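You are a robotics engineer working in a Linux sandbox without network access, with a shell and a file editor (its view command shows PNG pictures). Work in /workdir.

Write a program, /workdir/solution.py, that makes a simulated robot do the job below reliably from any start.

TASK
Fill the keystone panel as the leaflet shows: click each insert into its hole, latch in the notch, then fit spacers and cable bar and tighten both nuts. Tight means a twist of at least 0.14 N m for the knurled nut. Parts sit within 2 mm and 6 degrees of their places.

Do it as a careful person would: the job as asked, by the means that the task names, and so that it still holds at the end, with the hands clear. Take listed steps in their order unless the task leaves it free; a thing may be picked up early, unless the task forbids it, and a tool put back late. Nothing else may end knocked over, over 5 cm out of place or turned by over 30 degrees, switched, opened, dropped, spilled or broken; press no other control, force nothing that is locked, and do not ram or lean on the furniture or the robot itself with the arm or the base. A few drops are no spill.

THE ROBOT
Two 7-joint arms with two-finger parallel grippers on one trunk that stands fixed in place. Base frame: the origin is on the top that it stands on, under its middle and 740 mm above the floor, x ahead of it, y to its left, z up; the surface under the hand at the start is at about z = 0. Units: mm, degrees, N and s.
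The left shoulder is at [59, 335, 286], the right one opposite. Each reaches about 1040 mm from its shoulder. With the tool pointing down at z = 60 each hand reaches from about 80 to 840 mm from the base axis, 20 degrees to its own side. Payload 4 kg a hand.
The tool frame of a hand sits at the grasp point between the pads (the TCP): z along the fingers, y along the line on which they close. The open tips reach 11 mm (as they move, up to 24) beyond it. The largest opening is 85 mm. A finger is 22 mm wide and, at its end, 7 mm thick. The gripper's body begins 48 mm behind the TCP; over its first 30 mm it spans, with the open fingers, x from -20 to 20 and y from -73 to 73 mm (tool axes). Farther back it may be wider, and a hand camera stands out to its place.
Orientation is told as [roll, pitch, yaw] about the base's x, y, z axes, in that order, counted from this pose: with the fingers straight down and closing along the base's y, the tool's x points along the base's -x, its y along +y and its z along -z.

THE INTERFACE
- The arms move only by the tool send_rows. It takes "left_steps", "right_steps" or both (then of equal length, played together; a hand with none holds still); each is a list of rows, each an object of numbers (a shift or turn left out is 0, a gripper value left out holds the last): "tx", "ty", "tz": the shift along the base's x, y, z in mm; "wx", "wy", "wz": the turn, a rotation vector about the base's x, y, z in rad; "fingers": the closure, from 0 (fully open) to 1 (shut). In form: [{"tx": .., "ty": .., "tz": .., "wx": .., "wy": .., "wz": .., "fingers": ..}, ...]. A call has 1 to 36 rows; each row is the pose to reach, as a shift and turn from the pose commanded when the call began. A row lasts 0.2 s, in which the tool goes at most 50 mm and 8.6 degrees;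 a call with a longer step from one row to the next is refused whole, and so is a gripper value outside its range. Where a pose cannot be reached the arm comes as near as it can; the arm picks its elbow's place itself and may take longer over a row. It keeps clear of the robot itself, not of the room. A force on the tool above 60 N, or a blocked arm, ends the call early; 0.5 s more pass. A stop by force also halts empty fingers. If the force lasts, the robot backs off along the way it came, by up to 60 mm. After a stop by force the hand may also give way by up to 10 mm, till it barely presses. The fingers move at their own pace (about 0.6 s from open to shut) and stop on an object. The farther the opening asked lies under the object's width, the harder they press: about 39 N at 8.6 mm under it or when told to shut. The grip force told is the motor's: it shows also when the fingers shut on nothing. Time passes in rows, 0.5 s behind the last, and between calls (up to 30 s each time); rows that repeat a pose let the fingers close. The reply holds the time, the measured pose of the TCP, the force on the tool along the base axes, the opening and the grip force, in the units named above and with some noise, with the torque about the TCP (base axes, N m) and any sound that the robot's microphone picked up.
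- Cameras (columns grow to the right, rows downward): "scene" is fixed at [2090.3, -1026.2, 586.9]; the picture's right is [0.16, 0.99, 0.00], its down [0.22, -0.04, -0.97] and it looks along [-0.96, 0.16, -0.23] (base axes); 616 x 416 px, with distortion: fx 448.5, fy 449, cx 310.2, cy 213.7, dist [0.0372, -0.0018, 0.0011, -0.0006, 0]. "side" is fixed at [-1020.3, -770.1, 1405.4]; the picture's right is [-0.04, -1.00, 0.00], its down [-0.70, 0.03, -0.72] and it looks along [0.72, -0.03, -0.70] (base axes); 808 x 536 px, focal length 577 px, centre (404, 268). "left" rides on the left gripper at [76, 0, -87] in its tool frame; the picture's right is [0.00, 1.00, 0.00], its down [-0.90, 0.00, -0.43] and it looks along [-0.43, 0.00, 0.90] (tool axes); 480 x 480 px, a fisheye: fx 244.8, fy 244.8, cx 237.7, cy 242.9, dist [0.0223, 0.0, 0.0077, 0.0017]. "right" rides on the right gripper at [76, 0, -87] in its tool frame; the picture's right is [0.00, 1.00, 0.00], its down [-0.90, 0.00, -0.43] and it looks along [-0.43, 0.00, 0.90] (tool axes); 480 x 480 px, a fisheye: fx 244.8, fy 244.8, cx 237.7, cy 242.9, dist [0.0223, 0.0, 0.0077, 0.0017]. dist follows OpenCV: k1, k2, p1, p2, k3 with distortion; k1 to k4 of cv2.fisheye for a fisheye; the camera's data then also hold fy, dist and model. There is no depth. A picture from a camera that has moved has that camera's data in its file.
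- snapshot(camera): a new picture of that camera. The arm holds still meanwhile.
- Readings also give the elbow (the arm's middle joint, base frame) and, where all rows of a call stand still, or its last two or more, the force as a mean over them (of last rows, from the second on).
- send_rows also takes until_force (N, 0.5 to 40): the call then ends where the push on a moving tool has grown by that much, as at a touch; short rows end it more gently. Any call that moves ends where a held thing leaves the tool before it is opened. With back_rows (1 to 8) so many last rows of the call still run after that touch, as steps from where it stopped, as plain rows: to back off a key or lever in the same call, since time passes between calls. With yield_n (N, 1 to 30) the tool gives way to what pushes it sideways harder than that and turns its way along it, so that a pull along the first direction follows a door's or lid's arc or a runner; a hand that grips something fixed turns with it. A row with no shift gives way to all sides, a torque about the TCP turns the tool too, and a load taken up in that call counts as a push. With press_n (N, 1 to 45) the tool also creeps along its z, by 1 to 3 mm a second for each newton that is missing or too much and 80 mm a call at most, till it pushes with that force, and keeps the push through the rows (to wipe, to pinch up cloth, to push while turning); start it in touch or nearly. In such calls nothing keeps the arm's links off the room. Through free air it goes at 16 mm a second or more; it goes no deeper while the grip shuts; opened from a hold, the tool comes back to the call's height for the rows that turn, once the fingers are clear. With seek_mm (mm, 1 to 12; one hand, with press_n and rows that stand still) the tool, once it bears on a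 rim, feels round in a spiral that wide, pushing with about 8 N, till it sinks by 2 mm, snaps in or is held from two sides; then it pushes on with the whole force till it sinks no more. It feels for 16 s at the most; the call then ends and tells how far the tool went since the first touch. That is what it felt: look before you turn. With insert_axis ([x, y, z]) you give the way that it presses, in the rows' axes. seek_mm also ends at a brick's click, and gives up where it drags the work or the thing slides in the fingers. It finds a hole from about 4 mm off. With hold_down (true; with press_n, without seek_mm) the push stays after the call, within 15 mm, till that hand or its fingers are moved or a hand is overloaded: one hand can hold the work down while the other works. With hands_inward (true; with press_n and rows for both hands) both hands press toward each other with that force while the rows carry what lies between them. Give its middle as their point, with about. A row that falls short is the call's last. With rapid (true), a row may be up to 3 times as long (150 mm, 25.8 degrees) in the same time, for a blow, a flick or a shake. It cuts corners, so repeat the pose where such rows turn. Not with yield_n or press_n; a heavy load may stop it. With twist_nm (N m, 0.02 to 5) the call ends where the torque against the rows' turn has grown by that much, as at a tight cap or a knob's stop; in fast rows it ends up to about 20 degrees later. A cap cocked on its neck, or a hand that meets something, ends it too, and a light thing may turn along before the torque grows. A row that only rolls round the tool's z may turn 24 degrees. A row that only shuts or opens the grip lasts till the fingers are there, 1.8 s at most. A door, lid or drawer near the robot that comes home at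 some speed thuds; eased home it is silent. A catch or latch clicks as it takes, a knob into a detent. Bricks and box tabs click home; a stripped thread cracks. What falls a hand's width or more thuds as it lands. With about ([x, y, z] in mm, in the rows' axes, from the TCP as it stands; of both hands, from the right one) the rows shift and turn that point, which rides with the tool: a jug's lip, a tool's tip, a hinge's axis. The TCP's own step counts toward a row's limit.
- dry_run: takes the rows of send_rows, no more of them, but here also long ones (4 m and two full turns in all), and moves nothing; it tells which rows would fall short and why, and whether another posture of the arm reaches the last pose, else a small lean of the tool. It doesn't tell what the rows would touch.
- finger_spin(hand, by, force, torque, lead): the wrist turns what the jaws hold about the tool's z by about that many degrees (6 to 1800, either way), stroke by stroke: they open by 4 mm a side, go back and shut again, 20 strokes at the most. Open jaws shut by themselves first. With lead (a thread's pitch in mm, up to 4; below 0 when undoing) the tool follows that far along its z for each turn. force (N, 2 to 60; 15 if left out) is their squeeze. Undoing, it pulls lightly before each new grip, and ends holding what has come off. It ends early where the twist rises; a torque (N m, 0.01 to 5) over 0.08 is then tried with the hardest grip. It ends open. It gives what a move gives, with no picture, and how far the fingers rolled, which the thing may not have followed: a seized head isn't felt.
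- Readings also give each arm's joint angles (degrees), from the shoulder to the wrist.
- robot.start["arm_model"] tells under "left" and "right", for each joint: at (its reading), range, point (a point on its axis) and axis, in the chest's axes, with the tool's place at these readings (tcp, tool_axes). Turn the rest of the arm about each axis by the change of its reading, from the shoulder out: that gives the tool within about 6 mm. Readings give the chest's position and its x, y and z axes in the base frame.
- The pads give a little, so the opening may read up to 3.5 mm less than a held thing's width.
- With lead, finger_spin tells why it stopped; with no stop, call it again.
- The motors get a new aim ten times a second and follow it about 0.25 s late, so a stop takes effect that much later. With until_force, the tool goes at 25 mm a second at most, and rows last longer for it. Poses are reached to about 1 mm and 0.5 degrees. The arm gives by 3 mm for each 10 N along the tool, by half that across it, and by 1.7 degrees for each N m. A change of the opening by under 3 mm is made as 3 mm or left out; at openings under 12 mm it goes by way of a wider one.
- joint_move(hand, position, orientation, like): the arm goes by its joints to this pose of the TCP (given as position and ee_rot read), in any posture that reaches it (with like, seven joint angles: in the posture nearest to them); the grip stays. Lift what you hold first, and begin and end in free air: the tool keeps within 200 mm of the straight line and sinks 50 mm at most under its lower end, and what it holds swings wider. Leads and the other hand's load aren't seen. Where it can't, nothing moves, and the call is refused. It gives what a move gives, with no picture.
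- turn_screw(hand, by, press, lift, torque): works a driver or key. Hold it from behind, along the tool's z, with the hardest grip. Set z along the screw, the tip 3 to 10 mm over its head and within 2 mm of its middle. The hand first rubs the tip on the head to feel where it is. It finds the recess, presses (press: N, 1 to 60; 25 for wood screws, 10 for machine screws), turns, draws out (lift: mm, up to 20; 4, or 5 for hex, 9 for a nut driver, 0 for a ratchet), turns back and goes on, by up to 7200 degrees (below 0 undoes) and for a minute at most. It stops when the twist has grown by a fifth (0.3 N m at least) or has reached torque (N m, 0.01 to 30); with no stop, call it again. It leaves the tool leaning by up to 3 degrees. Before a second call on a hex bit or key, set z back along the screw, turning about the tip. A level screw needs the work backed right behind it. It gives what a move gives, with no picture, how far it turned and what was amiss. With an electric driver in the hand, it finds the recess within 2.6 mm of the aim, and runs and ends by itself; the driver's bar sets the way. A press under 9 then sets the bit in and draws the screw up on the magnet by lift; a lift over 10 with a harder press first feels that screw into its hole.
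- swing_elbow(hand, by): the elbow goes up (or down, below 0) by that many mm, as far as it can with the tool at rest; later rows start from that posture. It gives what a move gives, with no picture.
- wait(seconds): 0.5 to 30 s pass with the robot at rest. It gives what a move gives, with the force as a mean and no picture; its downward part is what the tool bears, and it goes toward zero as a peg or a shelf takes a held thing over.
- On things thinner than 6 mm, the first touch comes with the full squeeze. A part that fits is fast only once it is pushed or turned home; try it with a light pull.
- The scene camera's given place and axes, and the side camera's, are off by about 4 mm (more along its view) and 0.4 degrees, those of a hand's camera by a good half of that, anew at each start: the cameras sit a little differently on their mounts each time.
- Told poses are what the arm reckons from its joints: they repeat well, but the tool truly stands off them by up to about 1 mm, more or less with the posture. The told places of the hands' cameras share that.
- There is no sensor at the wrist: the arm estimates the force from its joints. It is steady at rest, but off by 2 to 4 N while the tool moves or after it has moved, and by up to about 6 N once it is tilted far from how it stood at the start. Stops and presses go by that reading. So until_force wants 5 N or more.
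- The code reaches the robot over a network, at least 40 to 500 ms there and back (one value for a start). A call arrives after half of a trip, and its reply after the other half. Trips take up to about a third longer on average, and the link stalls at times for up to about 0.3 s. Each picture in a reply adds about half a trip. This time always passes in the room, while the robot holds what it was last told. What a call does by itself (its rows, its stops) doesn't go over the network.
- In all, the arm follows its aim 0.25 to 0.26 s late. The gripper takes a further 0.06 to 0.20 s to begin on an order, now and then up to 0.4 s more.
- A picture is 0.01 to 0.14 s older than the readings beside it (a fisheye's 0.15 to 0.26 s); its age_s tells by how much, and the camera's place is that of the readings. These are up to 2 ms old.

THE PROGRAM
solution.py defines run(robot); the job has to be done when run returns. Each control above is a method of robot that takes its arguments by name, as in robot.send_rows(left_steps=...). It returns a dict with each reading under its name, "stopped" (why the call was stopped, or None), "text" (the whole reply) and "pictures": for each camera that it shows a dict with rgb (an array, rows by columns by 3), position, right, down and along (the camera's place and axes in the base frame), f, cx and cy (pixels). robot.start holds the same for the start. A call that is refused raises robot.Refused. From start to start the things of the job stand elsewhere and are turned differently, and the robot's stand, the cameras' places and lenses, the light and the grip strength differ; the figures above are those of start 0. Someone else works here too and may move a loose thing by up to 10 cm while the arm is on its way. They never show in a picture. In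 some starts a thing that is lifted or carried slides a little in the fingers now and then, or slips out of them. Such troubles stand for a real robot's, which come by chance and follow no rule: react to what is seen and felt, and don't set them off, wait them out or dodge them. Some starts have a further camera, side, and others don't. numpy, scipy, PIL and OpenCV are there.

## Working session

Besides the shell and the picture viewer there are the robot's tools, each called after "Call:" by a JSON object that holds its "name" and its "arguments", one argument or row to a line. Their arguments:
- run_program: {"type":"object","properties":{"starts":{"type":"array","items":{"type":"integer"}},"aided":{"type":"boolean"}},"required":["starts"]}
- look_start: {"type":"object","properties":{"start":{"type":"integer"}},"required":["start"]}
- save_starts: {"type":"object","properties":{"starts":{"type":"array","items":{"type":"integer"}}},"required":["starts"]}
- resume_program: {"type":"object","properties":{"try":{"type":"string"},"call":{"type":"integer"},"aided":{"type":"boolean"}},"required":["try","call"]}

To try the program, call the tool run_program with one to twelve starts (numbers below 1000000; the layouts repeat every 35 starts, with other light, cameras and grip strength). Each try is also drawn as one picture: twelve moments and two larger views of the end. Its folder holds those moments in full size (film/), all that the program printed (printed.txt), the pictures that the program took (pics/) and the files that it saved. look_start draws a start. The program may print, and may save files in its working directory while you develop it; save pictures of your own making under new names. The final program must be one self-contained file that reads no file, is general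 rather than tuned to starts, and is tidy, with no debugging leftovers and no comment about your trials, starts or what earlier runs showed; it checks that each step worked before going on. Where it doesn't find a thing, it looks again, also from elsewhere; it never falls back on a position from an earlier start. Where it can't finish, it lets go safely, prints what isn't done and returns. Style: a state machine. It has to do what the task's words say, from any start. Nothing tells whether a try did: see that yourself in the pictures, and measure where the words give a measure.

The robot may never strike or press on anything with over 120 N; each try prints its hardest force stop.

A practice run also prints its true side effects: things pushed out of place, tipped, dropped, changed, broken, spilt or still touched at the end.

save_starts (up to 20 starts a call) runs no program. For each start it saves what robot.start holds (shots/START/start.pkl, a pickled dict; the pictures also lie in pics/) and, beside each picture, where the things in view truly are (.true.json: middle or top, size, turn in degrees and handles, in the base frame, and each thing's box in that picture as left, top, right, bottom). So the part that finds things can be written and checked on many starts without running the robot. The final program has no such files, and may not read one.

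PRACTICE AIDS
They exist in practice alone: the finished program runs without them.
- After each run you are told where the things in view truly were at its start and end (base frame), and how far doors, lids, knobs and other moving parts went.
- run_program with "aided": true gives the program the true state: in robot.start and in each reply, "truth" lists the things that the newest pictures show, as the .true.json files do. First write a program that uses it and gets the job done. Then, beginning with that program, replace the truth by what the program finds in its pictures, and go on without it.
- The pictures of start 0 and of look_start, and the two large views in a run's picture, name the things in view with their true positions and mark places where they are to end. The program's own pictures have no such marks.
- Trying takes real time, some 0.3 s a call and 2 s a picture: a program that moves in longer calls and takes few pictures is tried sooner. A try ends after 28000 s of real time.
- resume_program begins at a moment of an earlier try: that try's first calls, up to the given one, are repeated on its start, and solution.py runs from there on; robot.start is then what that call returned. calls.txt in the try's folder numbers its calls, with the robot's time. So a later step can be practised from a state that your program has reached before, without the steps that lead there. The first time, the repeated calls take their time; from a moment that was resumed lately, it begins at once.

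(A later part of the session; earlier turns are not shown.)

Call:
{"name": "run_program", "arguments": {
  "starts": [2,9,21],
  "aided": true
}}

```text
start 2: the program ran to its end; ended at 1413 s after 802 calls; force stops 0; side effects: none; picture: runs/017_start2/film.png
truly, at the start (base frame, mm): bar spacer middle [383.0, -172.0, 20.0], turned -6.0 degrees; bar spacer middle [755.0, -130.0, 34.0], turned -53.0 degrees; cable bar middle [470.0, 36.0, 26.0], turned 0.0 degrees; panel jack middle [422.0, -160.0, 9.0], turned 46.0 degrees; panel jack middle [204.0, -171.0, 9.0], turned -152.0 degrees; panel jack middle [330.0, -26.0, 31.0], turned 12.0 degrees; coax coupler middle [498.0, -26.0, 31.0], turned -5.0 degrees; panel jack middle [316.0, 30.0, 23.0], turned -120.0 degrees; panel jack middle [694.0, 32.0, 23.0], turned -110.0 degrees; panel jack middle [241.0, 41.0, 23.0], turned -168.0 degrees; blanking insert middle [125.0, -103.0, 9.0], turned -129.0 degrees; knurled nut middle [647.0, -12.0, 22.0], turned -130.0 degrees; knurled nut middle [771.0, 24.0, 8.0], turned 77.0 degrees; keystone panel leaflet middle [470.0, 193.0, 133.0], turned -1.0 degrees; keystone panel middle [470.0, -100.0, 41.0], turned 0.0 degrees; panel work board middle [470.0, -38.0, 14.0], turned 0.0 degrees
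truly, at the end (base frame, mm): bar spacer middle [581.0, -100.0, 36.0], turned -4.0 degrees; cable bar middle [470.0, -100.0, 59.0], turned 0.0 degrees; panel jack middle [386.0, -100.0, 32.0], turned 0.0 degrees; panel jack middle [410.0, -100.0, 32.0], turned 0.0 degrees; panel jack middle [434.0, -100.0, 32.0], turned 0.0 degrees; coax coupler middle [458.0, -101.0, 32.0], turned 0.0 degrees; panel jack middle [482.0, -101.0, 32.0], turned -1.0 degrees; panel jack middle [506.0, -100.0, 32.0], turned 0.0 degrees; panel jack middle [530.0, -101.0, 32.0], turned 0.0 degrees; blanking insert middle [554.0, -101.0, 26.0], turned 0.0 degrees; knurled nut middle [358.0, -100.0, 69.0], turned -136.0 degrees; knurled nut middle [582.0, -101.0, 69.0], turned 25.0 degrees; keystone panel middle [470.0, -100.0, 41.0], turned 0.0 degrees; panel work board middle [470.0, -38.0, 14.0], turned 0.0 degrees; keystone panel leaflet middle [470.0, 193.0, 133.0], turned -1.0 degrees; packing tool board middle [800.0, -50.0, -178.0], turned 0.0 degrees
The panel is filled and both nuts are tight.
calls 802 pics 166 t 1412.8 cpu 45

start 9: the program ran to its end; ended at 1573 s after 847 calls; force stops 0; side effects: none; picture: runs/017_start9/film.png
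truly, at the start (base frame, mm): bar spacer middle [627.0, -74.0, 34.0], turned 166.0 degrees; bar spacer middle [797.0, -88.0, 20.0], turned -22.0 degrees; cable bar middle [470.0, 36.0, 26.0], turned 0.0 degrees; panel jack middle [724.0, -12.0, 23.0], turned 70.0 degrees; panel jack middle [276.0, 20.0, 23.0], turned -42.0 degrees; panel jack middle [330.0, -26.0, 31.0], turned 12.0 degrees; coax coupler middle [498.0, -26.0, 31.0], turned -5.0 degrees; panel jack middle [416.0, -191.0, 9.0], turned 41.0 degrees; panel jack middle [619.0, -37.0, 23.0], turned -163.0 degrees; panel jack middle [686.0, -71.0, 23.0], turned -106.0 degrees; blanking insert middle [219.0, -21.0, 23.0], turned 65.0 degrees; knurled nut middle [789.0, -49.0, 8.0], turned 33.0 degrees; knurled nut middle [646.0, -149.0, 8.0], turned -74.0 degrees; keystone panel leaflet middle [436.0, 178.0, 133.0], turned 0.0 degrees; keystone panel middle [470.0, -100.0, 41.0], turned 0.0 degrees; panel work board middle [470.0, -38.0, 14.0], turned 0.0 degrees
truly, at the end (base frame, mm): bar spacer middle [358.0, -100.0, 36.0], turned 175.0 degrees; bar spacer middle [581.0, -99.0, 36.0], turned -21.0 degrees; cable bar middle [470.0, -100.0, 59.0], turned 0.0 degrees; panel jack middle [386.0, -100.0, 32.0], turned 0.0 degrees; panel jack middle [410.0, -100.0, 32.0], turned 0.0 degrees; panel jack middle [434.0, -100.0, 32.0], turned 0.0 degrees; coax coupler middle [458.0, -100.0, 32.0], turned 0.0 degrees; panel jack middle [482.0, -100.0, 32.0], turned 0.0 degrees; panel jack middle [506.0, -100.0, 32.0], turned 0.0 degrees; panel jack middle [530.0, -100.0, 32.0], turned 1.0 degrees; blanking insert middle [554.0, -100.0, 26.0], turned 0.0 degrees; knurled nut middle [582.0, -100.0, 69.0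], turned -10.0 degrees; knurled nut middle [358.0, -99.0, 69.0], turned -60.0 degrees; keystone panel middle [470.0, -100.0, 41.0], turned 0.0 degrees; panel work board middle [470.0, -38.0, 14.0], turned 0.0 degrees; keystone panel leaflet middle [436.0, 178.0, 133.0], turned 0.0 degrees
The panel is filled and both nuts are tight.
calls 847 pics 174 t 1573.2 cpu 48

start 21: the program ran to its end; ended at 2815 s after 7218 calls; force stops 0; side effects: none; picture: runs/017_start21/film.png
truly, at the start (base frame, mm): bar spacer middle [626.0, 26.0, 34.0], turned -9.0 degrees; bar spacer middle [733.0, -183.0, 20.0], turned 16.0 degrees; cable bar middle [470.0, 36.0, 26.0], turned 0.0 degrees; panel jack middle [519.0, -153.0, 9.0], turned 6.0 degrees; panel jack middle [273.0, -192.0, 9.0], turned -158.0 degrees; panel jack middle [330.0, -26.0, 31.0], turned 12.0 degrees; coax coupler middle [498.0, -26.0, 31.0], turned -5.0 degrees; panel jack middle [575.0, -11.0, 23.0], turned -28.0 degrees; panel jack middle [732.0, -1.0, 23.0], turned -115.0 degrees; panel jack middle [206.0, -187.0, 9.0], turned -22.0 degrees; blanking insert middle [200.0, -3.0, 23.0], turned -176.0 degrees; knurled nut middle [813.0, -111.0, 8.0], turned 117.0 degrees; knurled nut middle [690.0, -130.0, 22.0], turned -126.0 degrees; keystone panel leaflet middle [474.0, 189.0, 133.0], turned 4.0 degrees; keystone panel middle [470.0, -100.0, 41.0], turned 0.0 degrees; panel work board middle [470.0, -38.0, 14.0], turned 0.0 degrees
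truly, at the end (base frame, mm): bar spacer middle [626.0, 26.0, 34.0], turned -9.0 degrees; bar spacer middle [733.0, -183.0, 20.0], turned 16.0 degrees; cable bar middle [470.0, 36.0, 26.0], turned 0.0 degrees; panel jack middle [430.0, -23.0, 23.0], turned -68.0 degrees; panel jack middle [650.0, -43.0, 31.0], turned -75.0 degrees; panel jack middle [330.0, -26.0, 31.0], turned 12.0 degrees; coax coupler middle [498.0, -26.0, 31.0], turned -5.0 degrees; panel jack middle [575.0, -11.0, 23.0], turned -28.0 degrees; panel jack middle [732.0, -1.0, 23.0], turned -116.0 degrees; panel jack middle [206.0, -187.0, 9.0], turned -22.0 degrees; blanking insert middle [200.0, -3.0, 23.0], turned -176.0 degrees; knurled nut middle [813.0, -111.0, 8.0], turned 117.0 degrees; knurled nut middle [690.0, -130.0, 22.0], turned -126.0 degrees; keystone panel middle [470.0, -100.0, 41.0], turned 0.0 degrees; panel work board middle [470.0, -38.0, 14.0], turned 0.0 degrees; keystone panel leaflet middle [474.0, 189.0, 133.0], turned 4.0 degrees
The blue jack is not where it was last seen.
The blue jack is not where it was last seen.
SURVEY: the right arm fell short of its aim
The green jack is not where it was last seen.
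The green jack is not where it was last seen.
The yellow jack is not where it was last seen.
The yellow jack is not where it was last seen.
The coax coupler is not where it was last seen.
The coax coupler is not where it was last seen.
The orange jack is not where it was last seen.
The orange jack is not where it was last seen.
The red jack is not where it was last seen.
The red jack is not where it was last seen.
The purple jack is not where it was last seen.
The purple jack is not where it was last seen.
The blanking insert is not where it was last seen.
The blanking insert is not where it was last seen.
The blue jack is not where it was last seen.
The blue jack is not where it was last seen.
The green jack is not where it was last seen.
The green jack is not where it was last seen.
The yellow jack is not where it was last seen.
The yellow jack is not where it was last seen.
The coax coupler is not where it was last seen.
LOCATE: the right arm fell short of its aim
The orange jack is not where it was last seen.
The orange jack is not where it was last seen.
The red jack is not where it was last seen.
The red jack is not where it was last seen.
The purple jack is not where it was last seen.
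The purple jack is not where it was last seen.
The blanking insert is not where it was last seen.
The blanking insert is not where it was last seen.
The blue jack is not where it was last seen.
The blue jack is not where it was last seen.
The green jack is not where it was last seen.
The green jack is not where it was last seen.
The yellow jack is not where it was last seen.
The yellow jack is not where it was last seen.
The coax coupler is not where it was last seen.
The coax coupler is not where it was last seen.
The orange jack is not where it was last seen.
The orange jack is not where it was last seen.
The red jack is not where it was last seen.
The red jack is not where it was last seen.
The purple jack is not where it was last seen.
The purple jack is not where it was last seen.
The blanking insert is not where it was last seen.
The blanking insert is not where it was last seen.
Not done: blue jack, green jack, yellow jack, coax coupler, orange jack, red jack, purple jack, blanking insert, spacer, spacer, cable bar, nut, nut
calls 7218 pics 554 t 2814.5 cpu 650
```

```bash
cd /workdir; cut -c1-210 runs/017_start2/log.txt | grep -v '^CHOOSE' | head -150
```

```text
PREPARE  call 0 pic 0 t 0 cpu 0 right J[-32  33 -70  89  32  80 140]
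FIND_PANEL  call 4 pic 0 t 7.1 cpu 0 right J[-32  31 -71  83  30  86 142]
SURVEY  call 7 pic 1 t 10.8 cpu 2 right J[-16  19 -48  88  14  80  57]
    calibrated right 7 [470.24 -99.53  -0.05] -0.09 [ 0.95  0.76 -2.82] (np.float64(0.6860071015848016), np.float64(2636.0))
    claim green jack [-266.  -72.    9.] 1405 0.59 1.29
    claim red jack [224. 132.  23.] 1392 0.57 1.25
    claim purple jack [-229.  141.   22.] 1384 0.57 1.25
    claim blue jack [-48. -60.   9.] 1309 0.51 1.22
    claim orange jack [-154.  130.   22.] 1283 0.5 1.23
    claim yellow jack [-140.   74.   31.] 1091 0.57 1.25
    claim nut [177.  88.  22.] 865 0.7 1.28
    claim coax coupler [28. 74. 31.] 855 0.53 1.09
    claim spacer [285. -30.  34.] 809 0.61 1.05
    claim spacer [-87. -72.  20.] 804 0.61 1.0
    claim nut [301. 124.   8.] 728 0.67 0.94
    claim blanking insert [-344.   -2.   11.] 514 0.27 0.67
    claim nut [28. 71. 24.] 300 0.24 0.47
    claim coax coupler [286. -33.  31.] 297 0.16 0.35
    claim spacer [294. 115.   7.] 237 0.26 0.12
    claim coax coupler [-85. -76.  17.] 222 0.13 0.23
    claim nut [286. -31.  24.] 197 0.17 0.26
    claim coax coupler [290. 122.  11.] 194 0.16 0.13
    claim nut [-345.    2.   10.] 150 0.18 0.05
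    claim spacer [32. 77. 34.] 127 0.16 0.02
    claim nut [-89. -74.   9.] 118 0.18 -0.05
    claim coax coupler [178.  89.  31.] 92 0.14 -0.04
    claim spacer [175.  87.  34.] 62 0.15 -0.13
    claim coax coupler [-346.   -1.   17.] -83 0.12 -0.37
    claim spacer [-339.   -0.   20.] -292 0.1 -0.94
    survey 10 [('blu', (-48, -60, 9)), ('gre', (-266, -72, 9)), ('yel', (-140, 74, 31)), ('coa', (28, 74, 31)), ('ora', (-154, 130, 22)), ('red', (224, 132, 23)), ('pur', (-229, 141, 22)), ('bla', (-344, -2, 11
LOCATE blue jack call 58 pic 18 t 57.6 cpu 12 right J[ 74  17   0 118   1  44 -75]
    sighting [-48.1 -60.    9.1] tilt 91 yaw -126 e 0.54 f 1.34 lead 177 err [0.1 0.5 0.1] true tilt 90 yaw 46.0
PLAN blue jack call 67 pic 21 t 77.4 cpu 13 right J[ 30  38 -10 113  26  53  16]
    move right out 2 pick [ 424. -157.   34.  235.  -15.] place [429. -18.  47. 285. -16.] w 20 o 29 c 3.8
PICK blue jack call 70 pic 21 t 84.1 cpu 15 right J[ 24  42 -10 100  15  54  12]
    last look [-0.11  0.07  0.04]
    grip 20.0 20.00000000000068 [-0.93 -0.07 -0.35]
SET_DOWN blue jack call 75 pic 22 t 90.2 cpu 15 right J[ 24  42 -10  99  15  54  13]
    set down 1.1 2.6
LOCATE blue jack call 81 pic 22 t 99.6 cpu 15 right J[ 37  45 -19  87  30  63  36]
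    sighting [-39.8  78.6  23.2] tilt 90 yaw -156 e 0.54 f 1.43 lead 185 err [-0.5  0.1  0.2] true tilt 90 yaw -94.0
PLAN blue jack call 90 pic 25 t 107.5 cpu 16 right J[ 36  39 -17 109  50  49  46]
    move right out 1 pick [434. -32.  42. 106. -40.] place [414. -12.  42. 150.  50.] w 20 o 29 c 5.1
PICK blue jack call 94 pic 25 t 119.5 cpu 16 right J[ 10  45  -5 108 -58  45 -40]
    last look [ 0.05 -0.03 -0.09]
    grip 20.0 20.000000000000014 [0.53 0.18 0.18]
SET_DOWN blue jack call 99 pic 26 t 125.6 cpu 16 right J[ 11  45  -5 108 -57  45 -40]
    set down 0.9 -0.3
LOCATE blue jack call 105 pic 26 t 136.7 cpu 17 right J[ 103   60   51  105   12   36 -108]
    sighting [-39.5  77.4  31.5] tilt 0 yaw 151 e 0.60 f 1.44 lead 138 err [-0.1 -0.1  0.5] true tilt 0 yaw 150.0
PLAN blue jack call 114 pic 29 t 146.5 cpu 17 right J[ 47  43   2  92 -12  54 -37]
    move right out 0 pick [431. -22.  61. 331.   0.] place [386. -99.  61. 180.   0.] w 20 o 32 c 2.0
PICK blue jack call 118 pic 29 t 156.6 cpu 17 right J[ 19  43 -34  96  29  51  86]
    last look [-0.   -0.09  0.14]
    grip 20.0 20 [0.34 0.45 0.35]
    in hand d [-0.58 -0.13  0.  ] rot [ 0.   -0.17 -0.  ] e [ 0.67 41.6 ] err [ 0.3 -0.6  0.6] true tilt 1 yaw 151.0
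ALIGN blue jack call 124 pic 31 t 163.2 cpu 17 right J[ 19  43 -34  96  29  51  86]
    in hand d [-0.14  0.09  0.31] rot [-0.02  0.    0.04] e [ 0.64 41.6 ] err [-0.5  1.3  0.1] true tilt 1 yaw 0.0
    panel [-0.47 -0.09 -0.03] -0.05 (np.float64(0.5438179328114036), np.float64(280.0))
    aimed [ 0.37 -0.48  2.88 -0.26  0.13]
CLICK blue jack call 132 pic 32 t 176.5 cpu 17 right J[ 40  32   6 114  -6  34 -30]
    entered 2.3 0.3 [ 0.37 -0.48]
    pushed 4.3 1.5 
    pushed 0.7 30.6 snap
CHECK blue jack call 140 pic 32 t 192.9 cpu 18 right J[ 40  29   7 113  -5  38 -30]
    check [-84.2  -0.7  32.7] tilt 2 yaw 1 e 0.62 f 1.43 lead inf err [0.1 0.9 0.7] true tilt 0 yaw 0.0 [-0.5 -1.1  0.7] 1.9
LOCATE green jack call 146 pic 34 t 197.3 cpu 18 right J[ 37  30  -6 118   5  44  -2]
    sighting [-266.   -71.8    8.9] tilt 90 yaw 67 e 0.59 f 1.37 lead 201 err [ 0.1  0.1 -0.1] true tilt 90 yaw -152.0
PLAN green jack call 155 pic 37 t 206.1 cpu 18 right J[ 25  30  -5 139 -17  34 -14]
    move right out 1 pick [ 213. -164.   28.  216.  -35.] place [685. -62.  43. 255.  55.] w 20 o 29 c 7.4
PICK green jack call 158 pic 37 t 211.4 cpu 19 right J[ 37  42  -6 115   0  57  -7]
    last look [ 0.16 -0.39 -0.16]
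    grip 20.0 20.000000000002952 [ 0.32 -0.11  0.17]
SET_DOWN green jack call 163 pic 38 t 217.5 cpu 19 right J[ 38  42  -6 116   0  57  -8]
    set down 0.9 0.5
LOCATE green jack call 170 pic 38 t 229.9 cpu 19 right J[-26  76 -60  81   8  26  76]
    sighting [219.9  55.9  31.1] tilt 1 yaw -106 e 0.59 f 1.38 lead 100 err [0.2 0.  0.1] true tilt 0 yaw -105.0
PLAN green jack call 180 pic 41 t 243.7 cpu 20 right J[ -7  63 -38  63  20  62  82]
    move right out 0 pick [689. -47.  61.  74.  -7.] place [413. -99.  62. 180.  -7.] w 20 o 32 c 2.5
PICK green jack call 184 pic 41 t 254.3 cpu 20 right J[  26   61   14   47  -19   70 -119]
    last look [0.06 0.03 0.32]
    grip 20.0 20 [ 0.09 -0.69  0.33]
    in hand d [-0.63  0.19 -0.  ] rot [ 0.   -0.06 -0.02] e [ 0.71 43.6 ] err [0.6 0.6 0.2] true tilt 1 yaw -105.0
ALIGN green jack call 190 pic 43 t 260.7 cpu 20 right J[  26   61   14   47  -19   70 -119]
    in hand d [-0.05 -0.02 -0.1 ] rot [ 0.   -0.04 -0.01] e [ 0.75 43.6 ] err [-0.8  0.7 -0.2] true tilt 1 yaw 0.0
    panel [ 0.05 -0.22  0.02] 0.07 (np.float64(0.560443174831242), np.float64(267.0))
    aimed [-0.26  0.17  1.87  0.23  0.04]
CLICK green jack call 198 pic 44 t 272.5 cpu 20 right J[ 22  38 -12 103   5  46 -36]
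    entered 2.7 6.5 [-0.36  0.37]
    pushed 0.4 0.2 snap
CHECK green jack call 202 pic 44 t 281.3 cpu 20 right J[ 22  35 -13 102   4  50 -35]
    check [-60.1  -0.5  32.8] tilt 2 yaw 1 e 0.61 f 1.36 lead inf err [0.1 0.1 0.8] true tilt 1 yaw 1.0 [-0.5 -0.9  0.8] 2.0
LOCATE yellow jack call 208 pic 46 t 285.8 cpu 20 right J[ 24  34 -22 114  17  48 -12]
    sighting [-140.2   73.3   31.7] tilt 1 yaw 12 e 0.61 f 1.33 lead 156 err [ 0.1 -0.   0.7] true tilt 0 yaw 12.0
PLAN yellow jack call 217 pic 49 t 294.0 cpu 21 right J[ 24  32 -19 122 -29  32 -61]
    move right out 0 pick [330. -26.  61. 192.   0.] place [434. -99.  61. 180.   0.] w 20 o 32 c 0.4
PICK yellow jack call 220 pic 49 t 298.8 cpu 21 right J[ 40  31 -11 111  10  39 -46]
    last look [-0.06  0.25 -0.06]
    grip 20.0 20 [0.73 0.07 0.2 ]
    in hand d [-0.06 -0.02  0.  ] rot [-0.    0.11  0.01] e [ 0.66 41.6 ] err [-0.3  0.3  0.5] true tilt 0 yaw 12.0
ALIGN yellow jack call 226 pic 51 t 305.4 cpu 21 right J[ 40  31 -12 111   9  39 -45]
    in hand d [0.08 0.06 0.18] rot [-0.02  0.55  0.04] e [ 0.73 41.6 ] err [0.1 0.3 0.4] true tilt 1 yaw 0.0
    panel [ 0.19 -0.51  0.04] -0.02 (np.float64(0.580505015314648), np.float64(277.0))
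    aimed [-0.2  -0.41  1.95  0.1   0.3 ]
CLICK yellow jack call 233 pic 52 t 313.5 cpu 21 right J[ 26  36  -7 106   7  38 -38]
    entered 2.7 7.3 [-0.1  -0.21]
    pushed 0.7 1.0 snap
CHECK yellow jack call 237 pic 52 t 322.0 cpu 21 right J[ 26  33  -8 105   6  42 -37]
    check [-36.1  -0.2  32.8] tilt 0 yaw -0 e 0.53 f 1.23 lead inf err [0.1 0.4 0.8] true tilt 1 yaw 0.0 [-0.2 -0.   0.8] 0.4
LOCATE coax coupler call 243 pic 54 t 326.8 cpu 21 right J[ 29  31  -5 116 -16  37 -65]
    sighting [27.8 74.  31.7] tilt 0 yaw -5 e 0.56 f 1.20 lead 174 err [0.2 0.4 0.7] true tilt 0 yaw -5.0
PLAN coax coupler call 252 pic 57 t 336.3 cpu 22 right J[ 30  48 -19  85  16  62  -9]
    move right out 0 pick [498. -26.  51. 175.   0.] place [ 458. -100.   51.  180.    0.] w 20 o 32 c 0.3
PICK coax coupler call 255 pic 57 t 340.7 cpu 22 right J[ 31  43  -6  85   5  52 -43]
    last look [-0.01 -0.04  0.07]
    grip 20.0 20 [-0.35  0.06  0.14]
    in hand d [-0.05 -0.24  0.01] rot [-0.01 -0.15 -0.01] e [ 0.46 77.4 ] err [0.1 0.8 0.7] true tilt 0 yaw -5.0
ALIGN coax coupler call 261 pic 59 t 348.1 cpu 22 right J[ 32  43  -5  85   5  52 -43]
    in hand d [-0.25  0.01  0.44] rot [-0.02 -0.    0.01] e [ 0.48 77.4 ] err [-0.2  0.8 -0.4] true tilt 1 yaw 0.0
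    panel [-0.25 -0.35  0.02] -0.15 (np.float64(0.5848113930603164), np.float64(243.0))
    aimed [ 0.32 -0.4   1.53  0.15 -0.06]
CLICK coax coupler call 268 pic 60 t 355.6 cpu 22 right J[ 25  39  -7 102   8  39 -37]
    entered 5.9 0.2 [-0.08 -0.1 ]
    pushed 2.0 1.5 
    pushed 1.0 29.7 snap
CHECK coax coupler call 276 pic 60 t 370.6 cpu 22 right J[ 25  36  -7 102   7  43 -37]
    check [-12.3  -0.1  32.9] tilt 0 yaw -1 e 0.48 f 0.20 lead inf err [-0.   1.4  0.9] true tilt 0 yaw 0.0 [-0.2 -0.2  0.9] 0.6
LOCATE orange jack call 282 pic 62 t 376.1 cpu 23 right J[ 32  34   4 108 -23  38 -86]
    sighting [-153.9  129.4   22.7] tilt 90 yaw -46 e 0.57 f 1.37 lead 179 err [ 0.6  0.1 -0.3] true tilt 90 yaw -120.0
PLAN orange jack call 291 pic 65 t 386.8 cpu 23 right J[ 41  41 -34 113  54  59  24]
    move right out 2 pick [319.  29.  42. 157.  -8.] place [472. -19.  41. 240.  -8.] w 34 o 46 c 2.8
PICK orange jack call 295 pic 65 t 396.6 cpu 25 right J[ 43  37  -9 103  -3  42 -70]
    last look [0.03 0.16 0.02]
    grip 33.9 34.000000000000036 [ 0.24 -0.39 -0.06]
SET_DOWN orange jack call 300 pic 66 t 402.9 cpu 25 right J[ 42  38  -9 103  -4  42 -70]
    set down 1.1 3.8000000000000003
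LOCATE orange jack call 306 pic 66 t 413.4 cpu 25 right J[ 25  49 -24  80  23  63   4]
    sighting [ 0.1 78.8 23. ] tilt 90 yaw 65 e 0.60 f 1.37 lead 196 err [0.5 0.2 0. ] true tilt 90 yaw -74.0
PLAN orange jack call 315 pic 69 t 421.8 cpu 25 right J[ 24  39 -11 106 -33  32 -80]
    move right out 1 pick [461. -15.  41. 330. -40.] place [535. -39.  43. 285.  50.] w 20 o 34 c 3.7
PICK orange jack call 319 pic 69 t 433.1 cpu 26 right J[ 41  52 -32 100  75  69  33]
    last look [-0.09 -0.12  0.1 ]
    grip 20.0 20.000000000000185 [-0.66 -0.12  0.53]
SET_DOWN orange jack call 324 pic 70 t 439.2 cpu 26 right J[ 41  52 -32 100  75  70  33]
    set down 1.1 -0.19999999999999996
LOCATE orange jack call 330 pic 70 t 450.1 cpu 26 right J[-26  78 -70  85  24  47  78]
    sighting [59.6 78.9 31.5] tilt 1 yaw -75 e 0.55 f 1.19 lead 153 err [-0.1  0.3  0.5] true tilt 0 yaw -75.0
PLAN orange jack call 339 pic 73 t 460.5 cpu 27 right J[ 12  52 -28  80  20  65 -28]
    move right out 0 pick [530. -21.  61. 105.   0.] place [ 482. -100.   61.  180.    0.] w 20 o 32 c 1.0
PICK orange jack call 342 pic 73 t 467.3 cpu 27 right J[  31   46   -4   78    3   56 -110]
```

```bash
cd /workdir; cut -c1-330 runs/017_start21/log.txt | head -48
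```

```text
PREPARE  call 0 pic 0 t 0 cpu 0 right J[115 -30  71 101  28  90 133]
FIND_PANEL  call 2 pic 0 t 4.3 cpu 0 right J[115 -30  71 101  28  90 133]
SURVEY  call 5 pic 1 t 7.7 cpu 2 right J[152 -21 117  90  19  80  54]
    calibrated right 7 [ 470.09 -100.13   -0.06] -0.11 [ 0.27 -0.12 -3.16] (np.float64(0.6926090922800661), np.float64(2643.0))
    dry right [ 143.  -59.  155. -240.    0.] [ 175.4  -65.5  109.4   82.5   54.8   66.2 -142.5] right hand would fall short: row 23, 24, 25, 26, 27, 28, 29, 30, 31, 32, 33, 34, 35, 36 (row 23: joint 1, 7 at its end (1 is at the shoulder); short by 20.0 mm and 1.0 degrees; another posture of the arm reaches the last pose)
    dry right [ 143.  -59.  155. -240.    0.] [ 175.4  -65.5  109.4   82.5   54.8   66.2 -142.5] right hand would fall short: row 5, 6, 7, 8, 9, 10, 11, 12, 13, 14, 15, 16, 17, 18, 19, 20, 21, 22, 23, 24, 25, 26, 27, 28, 29, 30, 31, 32, 33, 34, 35, 36 (row 5: joint 1 at its end (1 is at the shoulder); short by 13.0 mm and 1.0 de
    dry right [ 123.  -74.  155. -225.    0.] [ 175.4  -65.5  109.4   82.5   54.8   66.2 -142.5] right hand would fall short: row 23, 24, 25, 26, 27, 28, 29, 30, 31, 32, 33, 34, 35, 36 (row 23: joint 1 at its end (1 is at the shoulder); short by 19.0 mm and 2.0 degrees; another posture of the arm reaches the last pose)
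    dry right [ 123.  -74.  155. -225.    0.] [ 175.4  -65.5  109.4   82.5   54.8   66.2 -142.5] right hand would fall short: row 5, 6, 7, 8, 9, 10, 11, 12, 13, 14, 15, 16, 17, 18, 19, 20, 21, 22, 23, 24, 25, 26, 27, 28, 29, 30, 31, 32, 33, 34, 35, 36 (row 5: joint 1 at its end (1 is at the shoulder); short by 12.0 mm and 1.0 de
    dry right [ 177. -127.  137. -225.   15.] [ 175.4  -65.5  109.4   82.5   54.8   66.2 -142.5] right hand would fall short: row 21, 22, 23, 24, 25, 26, 27, 28, 29, 30, 31, 32, 33, 34, 35, 36 (row 21: joint 1 at its end (1 is at the shoulder); short by 10.0 mm and 1.0 degrees; another posture of the arm reaches the last pose)
    dry right [ 177. -127.  137. -225.   15.] [ 175.4  -65.5  109.4   82.5   54.8   66.2 -142.5] right hand would fall short: row 4, 5, 6, 7, 8, 9, 10, 11, 12, 13, 14, 15, 16, 17, 18, 19, 20, 21, 22, 23, 24, 25, 26, 27, 28, 29, 30, 31, 32, 33, 34, 35, 36 (row 4: joint 1 at its end (1 is at the shoulder); short by 5.0 mm and 1.0 
    dry right [ 165.  -49.  155. -255.    0.] [ 175.4  -65.5  109.4   82.5   54.8   66.2 -142.5] right hand would fall short: row 21, 22, 23, 24, 25, 26, 27, 28, 29, 30, 31, 32, 33, 34, 35, 36 (row 21: joint 1, 7 at its end (1 is at the shoulder); short by 9.0 mm and 1.0 degrees; another posture of the arm reaches the last pose)
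    dry right [ 165.  -49.  155. -255.    0.] [ 175.4  -65.5  109.4   82.5   54.8   66.2 -142.5] right hand would fall short: row 6, 7, 8, 9, 10, 11, 12, 13, 14, 15, 16, 17, 18, 19, 20, 21, 22, 23, 24, 25, 26, 27, 28, 29, 30, 31, 32, 33, 34, 35, 36 (row 6: joint 1 at its end (1 is at the shoulder); short by 11.0 mm and 1.0 degre
    dry right [ 181. -124.  137. -240.   15.] [ 175.4  -65.5  109.4   82.5   54.8   66.2 -142.5] right hand would fall short: row 21, 22, 23, 24, 25, 26, 27, 28, 29, 30, 31, 32, 33, 34, 35, 36 (row 21: joint 1, 7 at its end (1 is at the shoulder); short by 9.0 mm and 1.0 degrees; another posture of the arm reaches the last pose)
    dry right [ 181. -124.  137. -240.   15.] [ 175.4  -65.5  109.4   82.5   54.8   66.2 -142.5] right hand would fall short: row 5, 6, 7, 8, 9, 10, 11, 12, 13, 14, 15, 16, 17, 18, 19, 20, 21, 22, 23, 24, 25, 26, 27, 28, 29, 30, 31, 32, 33, 34, 35, 36 (row 5: joint 1 at its end (1 is at the shoulder); short by 12.0 mm and 1.0 de
    dry right [ 154.  -78.  138. -240.   15.] [ 175.4  -65.5  109.4   82.5   54.8   66.2 -142.5] right hand would fall short: row 13, 14, 15, 16, 17, 18, 19, 20, 21, 22, 23, 24, 25, 26, 27, 28, 29, 30, 31, 32, 33, 34, 35, 36 (row 13: joint 1 at its end (1 is at the shoulder); short by 9.0 mm and 1.0 degrees; another posture of t
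    dry right [ 154.  -78.  138. -240.   15.] [ 175.4  -65.5  109.4   82.5   54.8   66.2 -142.5] right hand would fall short: row 3, 4, 5, 6, 7, 8, 9, 10, 11, 12, 13, 14, 15, 16, 17, 18, 19, 20, 21, 22, 23, 24, 25, 26, 27, 28, 29, 30, 31, 32, 33, 34, 35, 36 (row 3: joint 1 at its end (1 is at the shoulder); short by 5.0 mm and 1
    dry right [ 157.  -41.  150. -225.    0.] [ 175.4  -65.5  109.4   82.5   54.8   66.2 -142.5] right hand would fall short: row 19, 20, 21, 22, 23, 24, 25, 26, 27, 28, 29, 30, 31, 32, 33, 34, 35, 36 (row 19: joint 1 at its end (1 is at the shoulder); short by 11.0 mm and 1.0 degrees; another posture of the arm reaches the last
    dry right [ 157.  -41.  150. -225.    0.] [ 175.4  -65.5  109.4   82.5   54.8   66.2 -142.5] right hand would fall short: row 5, 6, 7, 8, 9, 10, 11, 12, 13, 14, 15, 16, 17, 18, 19, 20, 21, 22, 23, 24, 25, 26, 27, 28, 29, 30, 31, 32, 33, 34, 35, 36 (row 5: joint 1 at its end (1 is at the shoulder); short by 12.0 mm and 1.0 de
    dry right [ 132.  -53.  150. -210.    0.] [ 175.4  -65.5  109.4   82.5   54.8   66.2 -142.5] right hand would fall short: row 19, 20, 21, 22, 23, 24, 25, 26, 27, 28, 29, 30, 31, 32, 33, 34, 35, 36 (row 19: joint 1 at its end (1 is at the shoulder); short by 8.0 mm and 1.0 degrees; another posture of the arm reaches the last 
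    dry right [ 132.  -53.  150. -210.    0.] [ 175.4  -65.5  109.4   82.5   54.8   66.2 -142.5] right hand would fall short: row 5, 6, 7, 8, 9, 10, 11, 12, 13, 14, 15, 16, 17, 18, 19, 20, 21, 22, 23, 24, 25, 26, 27, 28, 29, 30, 31, 32, 33, 34, 35, 36 (row 5: joint 1 at its end (1 is at the shoulder); short by 6.0 mm and 1.0 deg
    dry right [ 144.  -61.  122. -240.    0.] [ 175.4  -65.5  109.4   82.5   54.8   66.2 -142.5] right hand would fall short: row 21, 22, 23, 24, 25, 26, 27, 28, 29, 30, 31, 32, 33, 34, 35, 36 (row 21: joint 1, 7 at its end (1 is at the shoulder); short by 6.0 mm and 1.0 degrees; another posture of the arm reaches the last pose)
    dry right [ 144.  -61.  122. -240.    0.] [ 175.4  -65.5  109.4   82.5   54.8   66.2 -142.5] right hand would fall short: row 5, 6, 7, 8, 9, 10, 11, 12, 13, 14, 15, 16, 17, 18, 19, 20, 21, 22, 23, 24, 25, 26, 27, 28, 29, 30, 31, 32, 33, 34, 35, 36 (row 5: joint 1 at its end (1 is at the shoulder); short by 11.0 mm and 1.0 de
    dry right [ 183.  -36.  150. -240.    0.] [ 175.4  -65.5  109.4   82.5   54.8   66.2 -142.5] right hand would fall short: row 16, 17, 18, 19, 20, 21, 22, 23, 24, 25, 26, 27, 28, 29, 30 (row 16: joint 1 at its end (1 is at the shoulder); short by 10.0 mm and 1.0 degrees; another posture of the arm reaches the last pose)
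    dry right [ 183.  -36.  150. -240.    0.] [ 175.4  -65.5  109.4   82.5   54.8   66.2 -142.5] right hand would fall short: row 6, 7, 8, 9, 10, 11, 12, 13, 14, 15, 16, 17, 18, 19, 20, 21, 22, 23, 24, 25, 26, 27, 28, 29, 30, 31, 32, 33, 34, 35 (row 6: joint 1 at its end (1 is at the shoulder); short by 12.0 mm and 1.0 degrees; 
    dry right [ 174. -131.  137. -210.   15.] [ 175.4  -65.5  109.4   82.5   54.8   66.2 -142.5] right hand would fall short: row 21, 22, 23, 24, 25, 26, 27, 28, 29, 30, 31, 32, 33, 34, 35, 36 (row 21: joint 1 at its end (1 is at the shoulder); short by 9.0 mm and 1.0 degrees; another posture of the arm reaches the last pose)
    dry right [ 174. -131.  137. -210.   15.] [ 175.4  -65.5  109.4   82.5   54.8   66.2 -142.5] right hand would fall short: row 5, 6, 7, 8, 9, 10, 11, 12, 13, 14, 15, 16, 17, 18, 19, 20, 21, 22, 23, 24, 25, 26, 27, 28, 29, 30, 31, 32, 33, 34, 35, 36 (row 5: joint 1 at its end (1 is at the shoulder); short by 6.0 mm and 1.0 deg
    dry right [ 125.  -75.  122. -225.    0.] [ 175.4  -65.5  109.4   82.5   54.8   66.2 -142.5] right hand would fall short: row 22, 23, 24, 25, 26, 27, 28, 29, 30, 31, 32, 33, 34, 35, 36 (row 22: joint 1 at its end (1 is at the shoulder); short by 12.0 mm and 1.0 degrees; another posture of the arm reaches the last pose)
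    dry right [ 125.  -75.  122. -225.    0.] [ 175.4  -65.5  109.4   82.5   54.8   66.2 -142.5] right hand would fall short: row 5, 6, 7, 8, 9, 10, 11, 12, 13, 14, 15, 16, 17, 18, 19, 20, 21, 22, 23, 24, 25, 26, 27, 28, 29, 30, 31, 32, 33, 34, 35, 36 (row 5: joint 1 at its end (1 is at the shoulder); short by 11.0 mm and 1.0 de
    dry right [ 185. -122.  137. -255.   15.] [ 175.4  -65.5  109.4   82.5   54.8   66.2 -142.5] right hand would fall short: row 19, 20, 21, 22, 23, 24, 25, 26, 27, 28, 29, 30, 31, 32, 33, 34, 35, 36 (row 19: joint 1, 7 at its end (1 is at the shoulder); short by 6.0 mm and 1.0 degrees; another posture of the arm reaches the la
    dry right [ 185. -122.  137. -255.   15.] [ 175.4  -65.5  109.4   82.5   54.8   66.2 -142.5] right hand would fall short: row 6, 7, 8, 9, 10, 11, 12, 13, 14, 15, 16, 17, 18, 19, 20, 21, 22, 23, 24, 25, 26, 27, 28, 29, 30, 31, 32, 33, 34, 35, 36 (row 6: joint 1 at its end (1 is at the shoulder); short by 19.0 mm and 2.0 degre
    dry right [ 279.  -90.  138. -225.   15.] [ 175.4  -65.5  109.4   82.5   54.8   66.2 -142.5] right hand would fall short: row 14, 15, 16, 17, 18, 19, 20, 21, 22, 23, 24, 25, 26, 27, 28, 29, 30 (row 14: joint 1 at its end (1 is at the shoulder); short by 5.0 mm and 1.0 degrees; another posture of the arm reaches the last pose
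    dry right [ 279.  -90.  138. -225.   15.] [ 175.4  -65.5  109.4   82.5   54.8   66.2 -142.5] right hand would fall short: row 6, 7, 8, 9, 10, 11, 12, 13, 14, 15, 16, 17, 18, 19, 20, 21, 22, 23, 24, 25, 26, 27, 28 (row 6: joint 1 at its end (1 is at the shoulder); short by 11.0 mm and 2.0 degrees; another posture of the arm r
    dry right [ 591.  -71.  138. -255.   15.] [ 174.   -55.2  102.9   95.    54.7   76.9 -154.8] right hand would fall short: row 6, 7, 8, 9, 10, 11, 12, 13, 14, 15, 16, 17, 18, 19, 20 (row 6: joint 1 at its end (1 is at the shoulder); short by 5.0 mm and 1.0 degrees; another posture of the arm reaches the last pose)
    dry right [ 591.  -71.  138. -255.   15.] [ 174.   -55.2  102.9   95.    54.7   76.9 -154.8] right hand would fall short: row 6, 7, 8, 9, 10, 11, 12, 13, 14, 15, 16, 17, 18, 19, 20 (row 6: joint 1 at its end (1 is at the shoulder); short by 6.0 mm and 1.0 degrees; another posture of the arm reaches the last pose)
    dry right [ 585.  -50.  155. -255.    0.] [ 174.   -55.2  102.9   95.    54.7   76.9 -154.8] right hand would fall short: row 16, 17, 18, 19, 20 (row 16: joint 1 at its end (1 is at the shoulder); short by 7.0 mm and 0.0 degrees; another posture of the arm reaches the last pose)
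    dry right [ 585.  -50.  155. -255.    0.] [ 174.   -55.2  102.9   95.    54.7   76.9 -154.8] right hand would fall short: row 14, 15, 16, 17, 18, 19, 20 (row 14: joint 1 at its end (1 is at the shoulder); short by 6.0 mm and 0.0 degrees; another posture of the arm reaches the last pose)
    dry right [ 610.  -47.  155. -270.    0.] [ 174.   -55.2  102.9   95.    54.7   76.9 -154.8] right hand would fall short: row 13, 14, 15, 16, 17, 18, 19, 20 (row 13: joint 1 at its end (1 is at the shoulder); short by 9.0 mm and 1.0 degrees; another posture of the arm reaches the last pose)
    dry right [ 610.  -47.  155. -270.    0.] [ 174.   -55.2  102.9   95.    54.7   76.9 -154.8] right hand would fall short: row 11, 12, 13, 14, 15, 16, 17, 18, 19, 20 (row 11: joint 1 at its end (1 is at the shoulder); short by 8.0 mm and 1.0 degrees; another posture of the arm reaches the last pose)
    dry right [ 574.  -79.  138. -240.   15.] [ 174.   -55.2  102.9   95.    54.7   76.9 -154.8] right hand would fall short: row 7, 8, 9, 10, 11, 12, 13, 14, 15, 16, 17, 18, 19, 20 (row 7: joint 1 at its end (1 is at the shoulder); short by 5.0 mm and 1.0 degrees; another posture of the arm reaches the last pose)
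    dry right [ 574.  -79.  138. -240.   15.] [ 174.   -55.2  102.9   95.    54.7   76.9 -154.8] right hand would fall short: row 7, 8, 9, 10, 11, 12, 13, 14, 15, 16, 17, 18, 19 (row 7: joint 1 at its end (1 is at the shoulder); short by 6.0 mm and 1.0 degrees; another posture of the arm reaches the last pose)
    dry right [ 598.  -96.  128. -255.   30.] [ 174.   -55.2  102.9   95.    54.7   76.9 -154.8] right hand would fall short: row 4, 5, 6, 7, 8, 9, 10, 11, 12, 13, 14, 15, 16, 17, 18, 19, 20 (row 4: joint 1 at its end (1 is at the shoulder); short by 6.0 mm and 2.0 degrees; another posture of the arm reaches the last pose)
    dry right [ 598.  -96.  128. -255.   30.] [ 174.   -55.2  102.9   95.    54.7   76.9 -154.8] right hand would fall short: row 4, 5, 6, 7, 8, 9, 10, 11, 12, 13, 14, 15, 16, 17, 18, 19, 20 (row 4: joint 1 at its end (1 is at the shoulder); short by 8.0 mm and 2.0 degrees; another posture of the arm reaches the last pose)
    dry right [ 717. -109.  128. -225.   30.] [ 175.3  -64.3  101.1   73.7   62.4   87.3 -125.9] right hand would fall short: row 2, 3, 4, 5, 6, 7, 8, 9, 10, 11, 12, 13, 14, 15, 16, 17, 18, 19, 20 (row 2: joint 1 at its end (1 is at the shoulder); short by 9.0 mm and 2.0 degrees; another posture of the arm reaches the last pose)
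    dry right [ 717. -109.  128. -225.   30.] [ 175.3  -64.3  101.1   73.7   62.4   87.3 -125.9] right hand would fall short: row 2, 3, 4, 5, 6, 7, 8, 9, 10, 11, 12, 13, 14, 15, 16, 17, 18, 19, 20 (row 2: joint 1 at its end (1 is at the shoulder); short by 7.0 mm and 2.0 degrees; another posture of the arm reaches the last pose)
    dry right [ 688. -105.  138. -210.   15.] [ 175.3  -64.3  101.1   73.7   62.4   87.3 -125.9] right hand would fall short: row 3, 4, 5, 6, 7, 8, 9, 10, 11, 12, 13, 14, 15, 16, 17, 18, 19, 20 (row 3: joint 1 at its end (1 is at the shoulder); short by 6.0 mm and 2.0 degrees; another posture of the arm reaches the last pose)
    dry right [ 688. -105.  138. -210.   15.] [ 175.3  -64.3  101.1   73.7   62.4   87.3 -125.9] right hand would fall short: row 9, 10, 11, 12, 13, 14, 15, 16, 17, 18, 19, 20 (row 9: joint 1 at its end (1 is at the shoulder); short by 7.0 mm and 2.0 degrees; another posture of the arm reaches the last pose)
    dry right [ 699.  -90.  138. -225.   15.] [ 175.3  -64.3  101.1   73.7   62.4   87.3 -125.9] right hand would fall short: row 2, 3, 4, 5, 6, 7, 8, 9, 10, 11, 12, 13, 14, 15, 16, 17, 18, 19, 20 (row 2: joint 1 at its end (1 is at the shoulder); short by 6.0 mm and 1.0 degrees; another posture of the arm reaches the last pose)
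    dry right [ 699.  -90.  138. -225.   15.] [ 175.3  -64.3  101.1   73.7   62.4   87.3 -125.9] right hand would fall short: row 3, 4, 5, 6, 7, 8, 9, 10, 11, 12, 13, 14, 15, 16, 17, 18, 19, 20 (row 3: joint 1 at its end (1 is at the shoulder); short by 7.0 mm and 1.0 degrees; another posture of the arm reaches the last pose)
```

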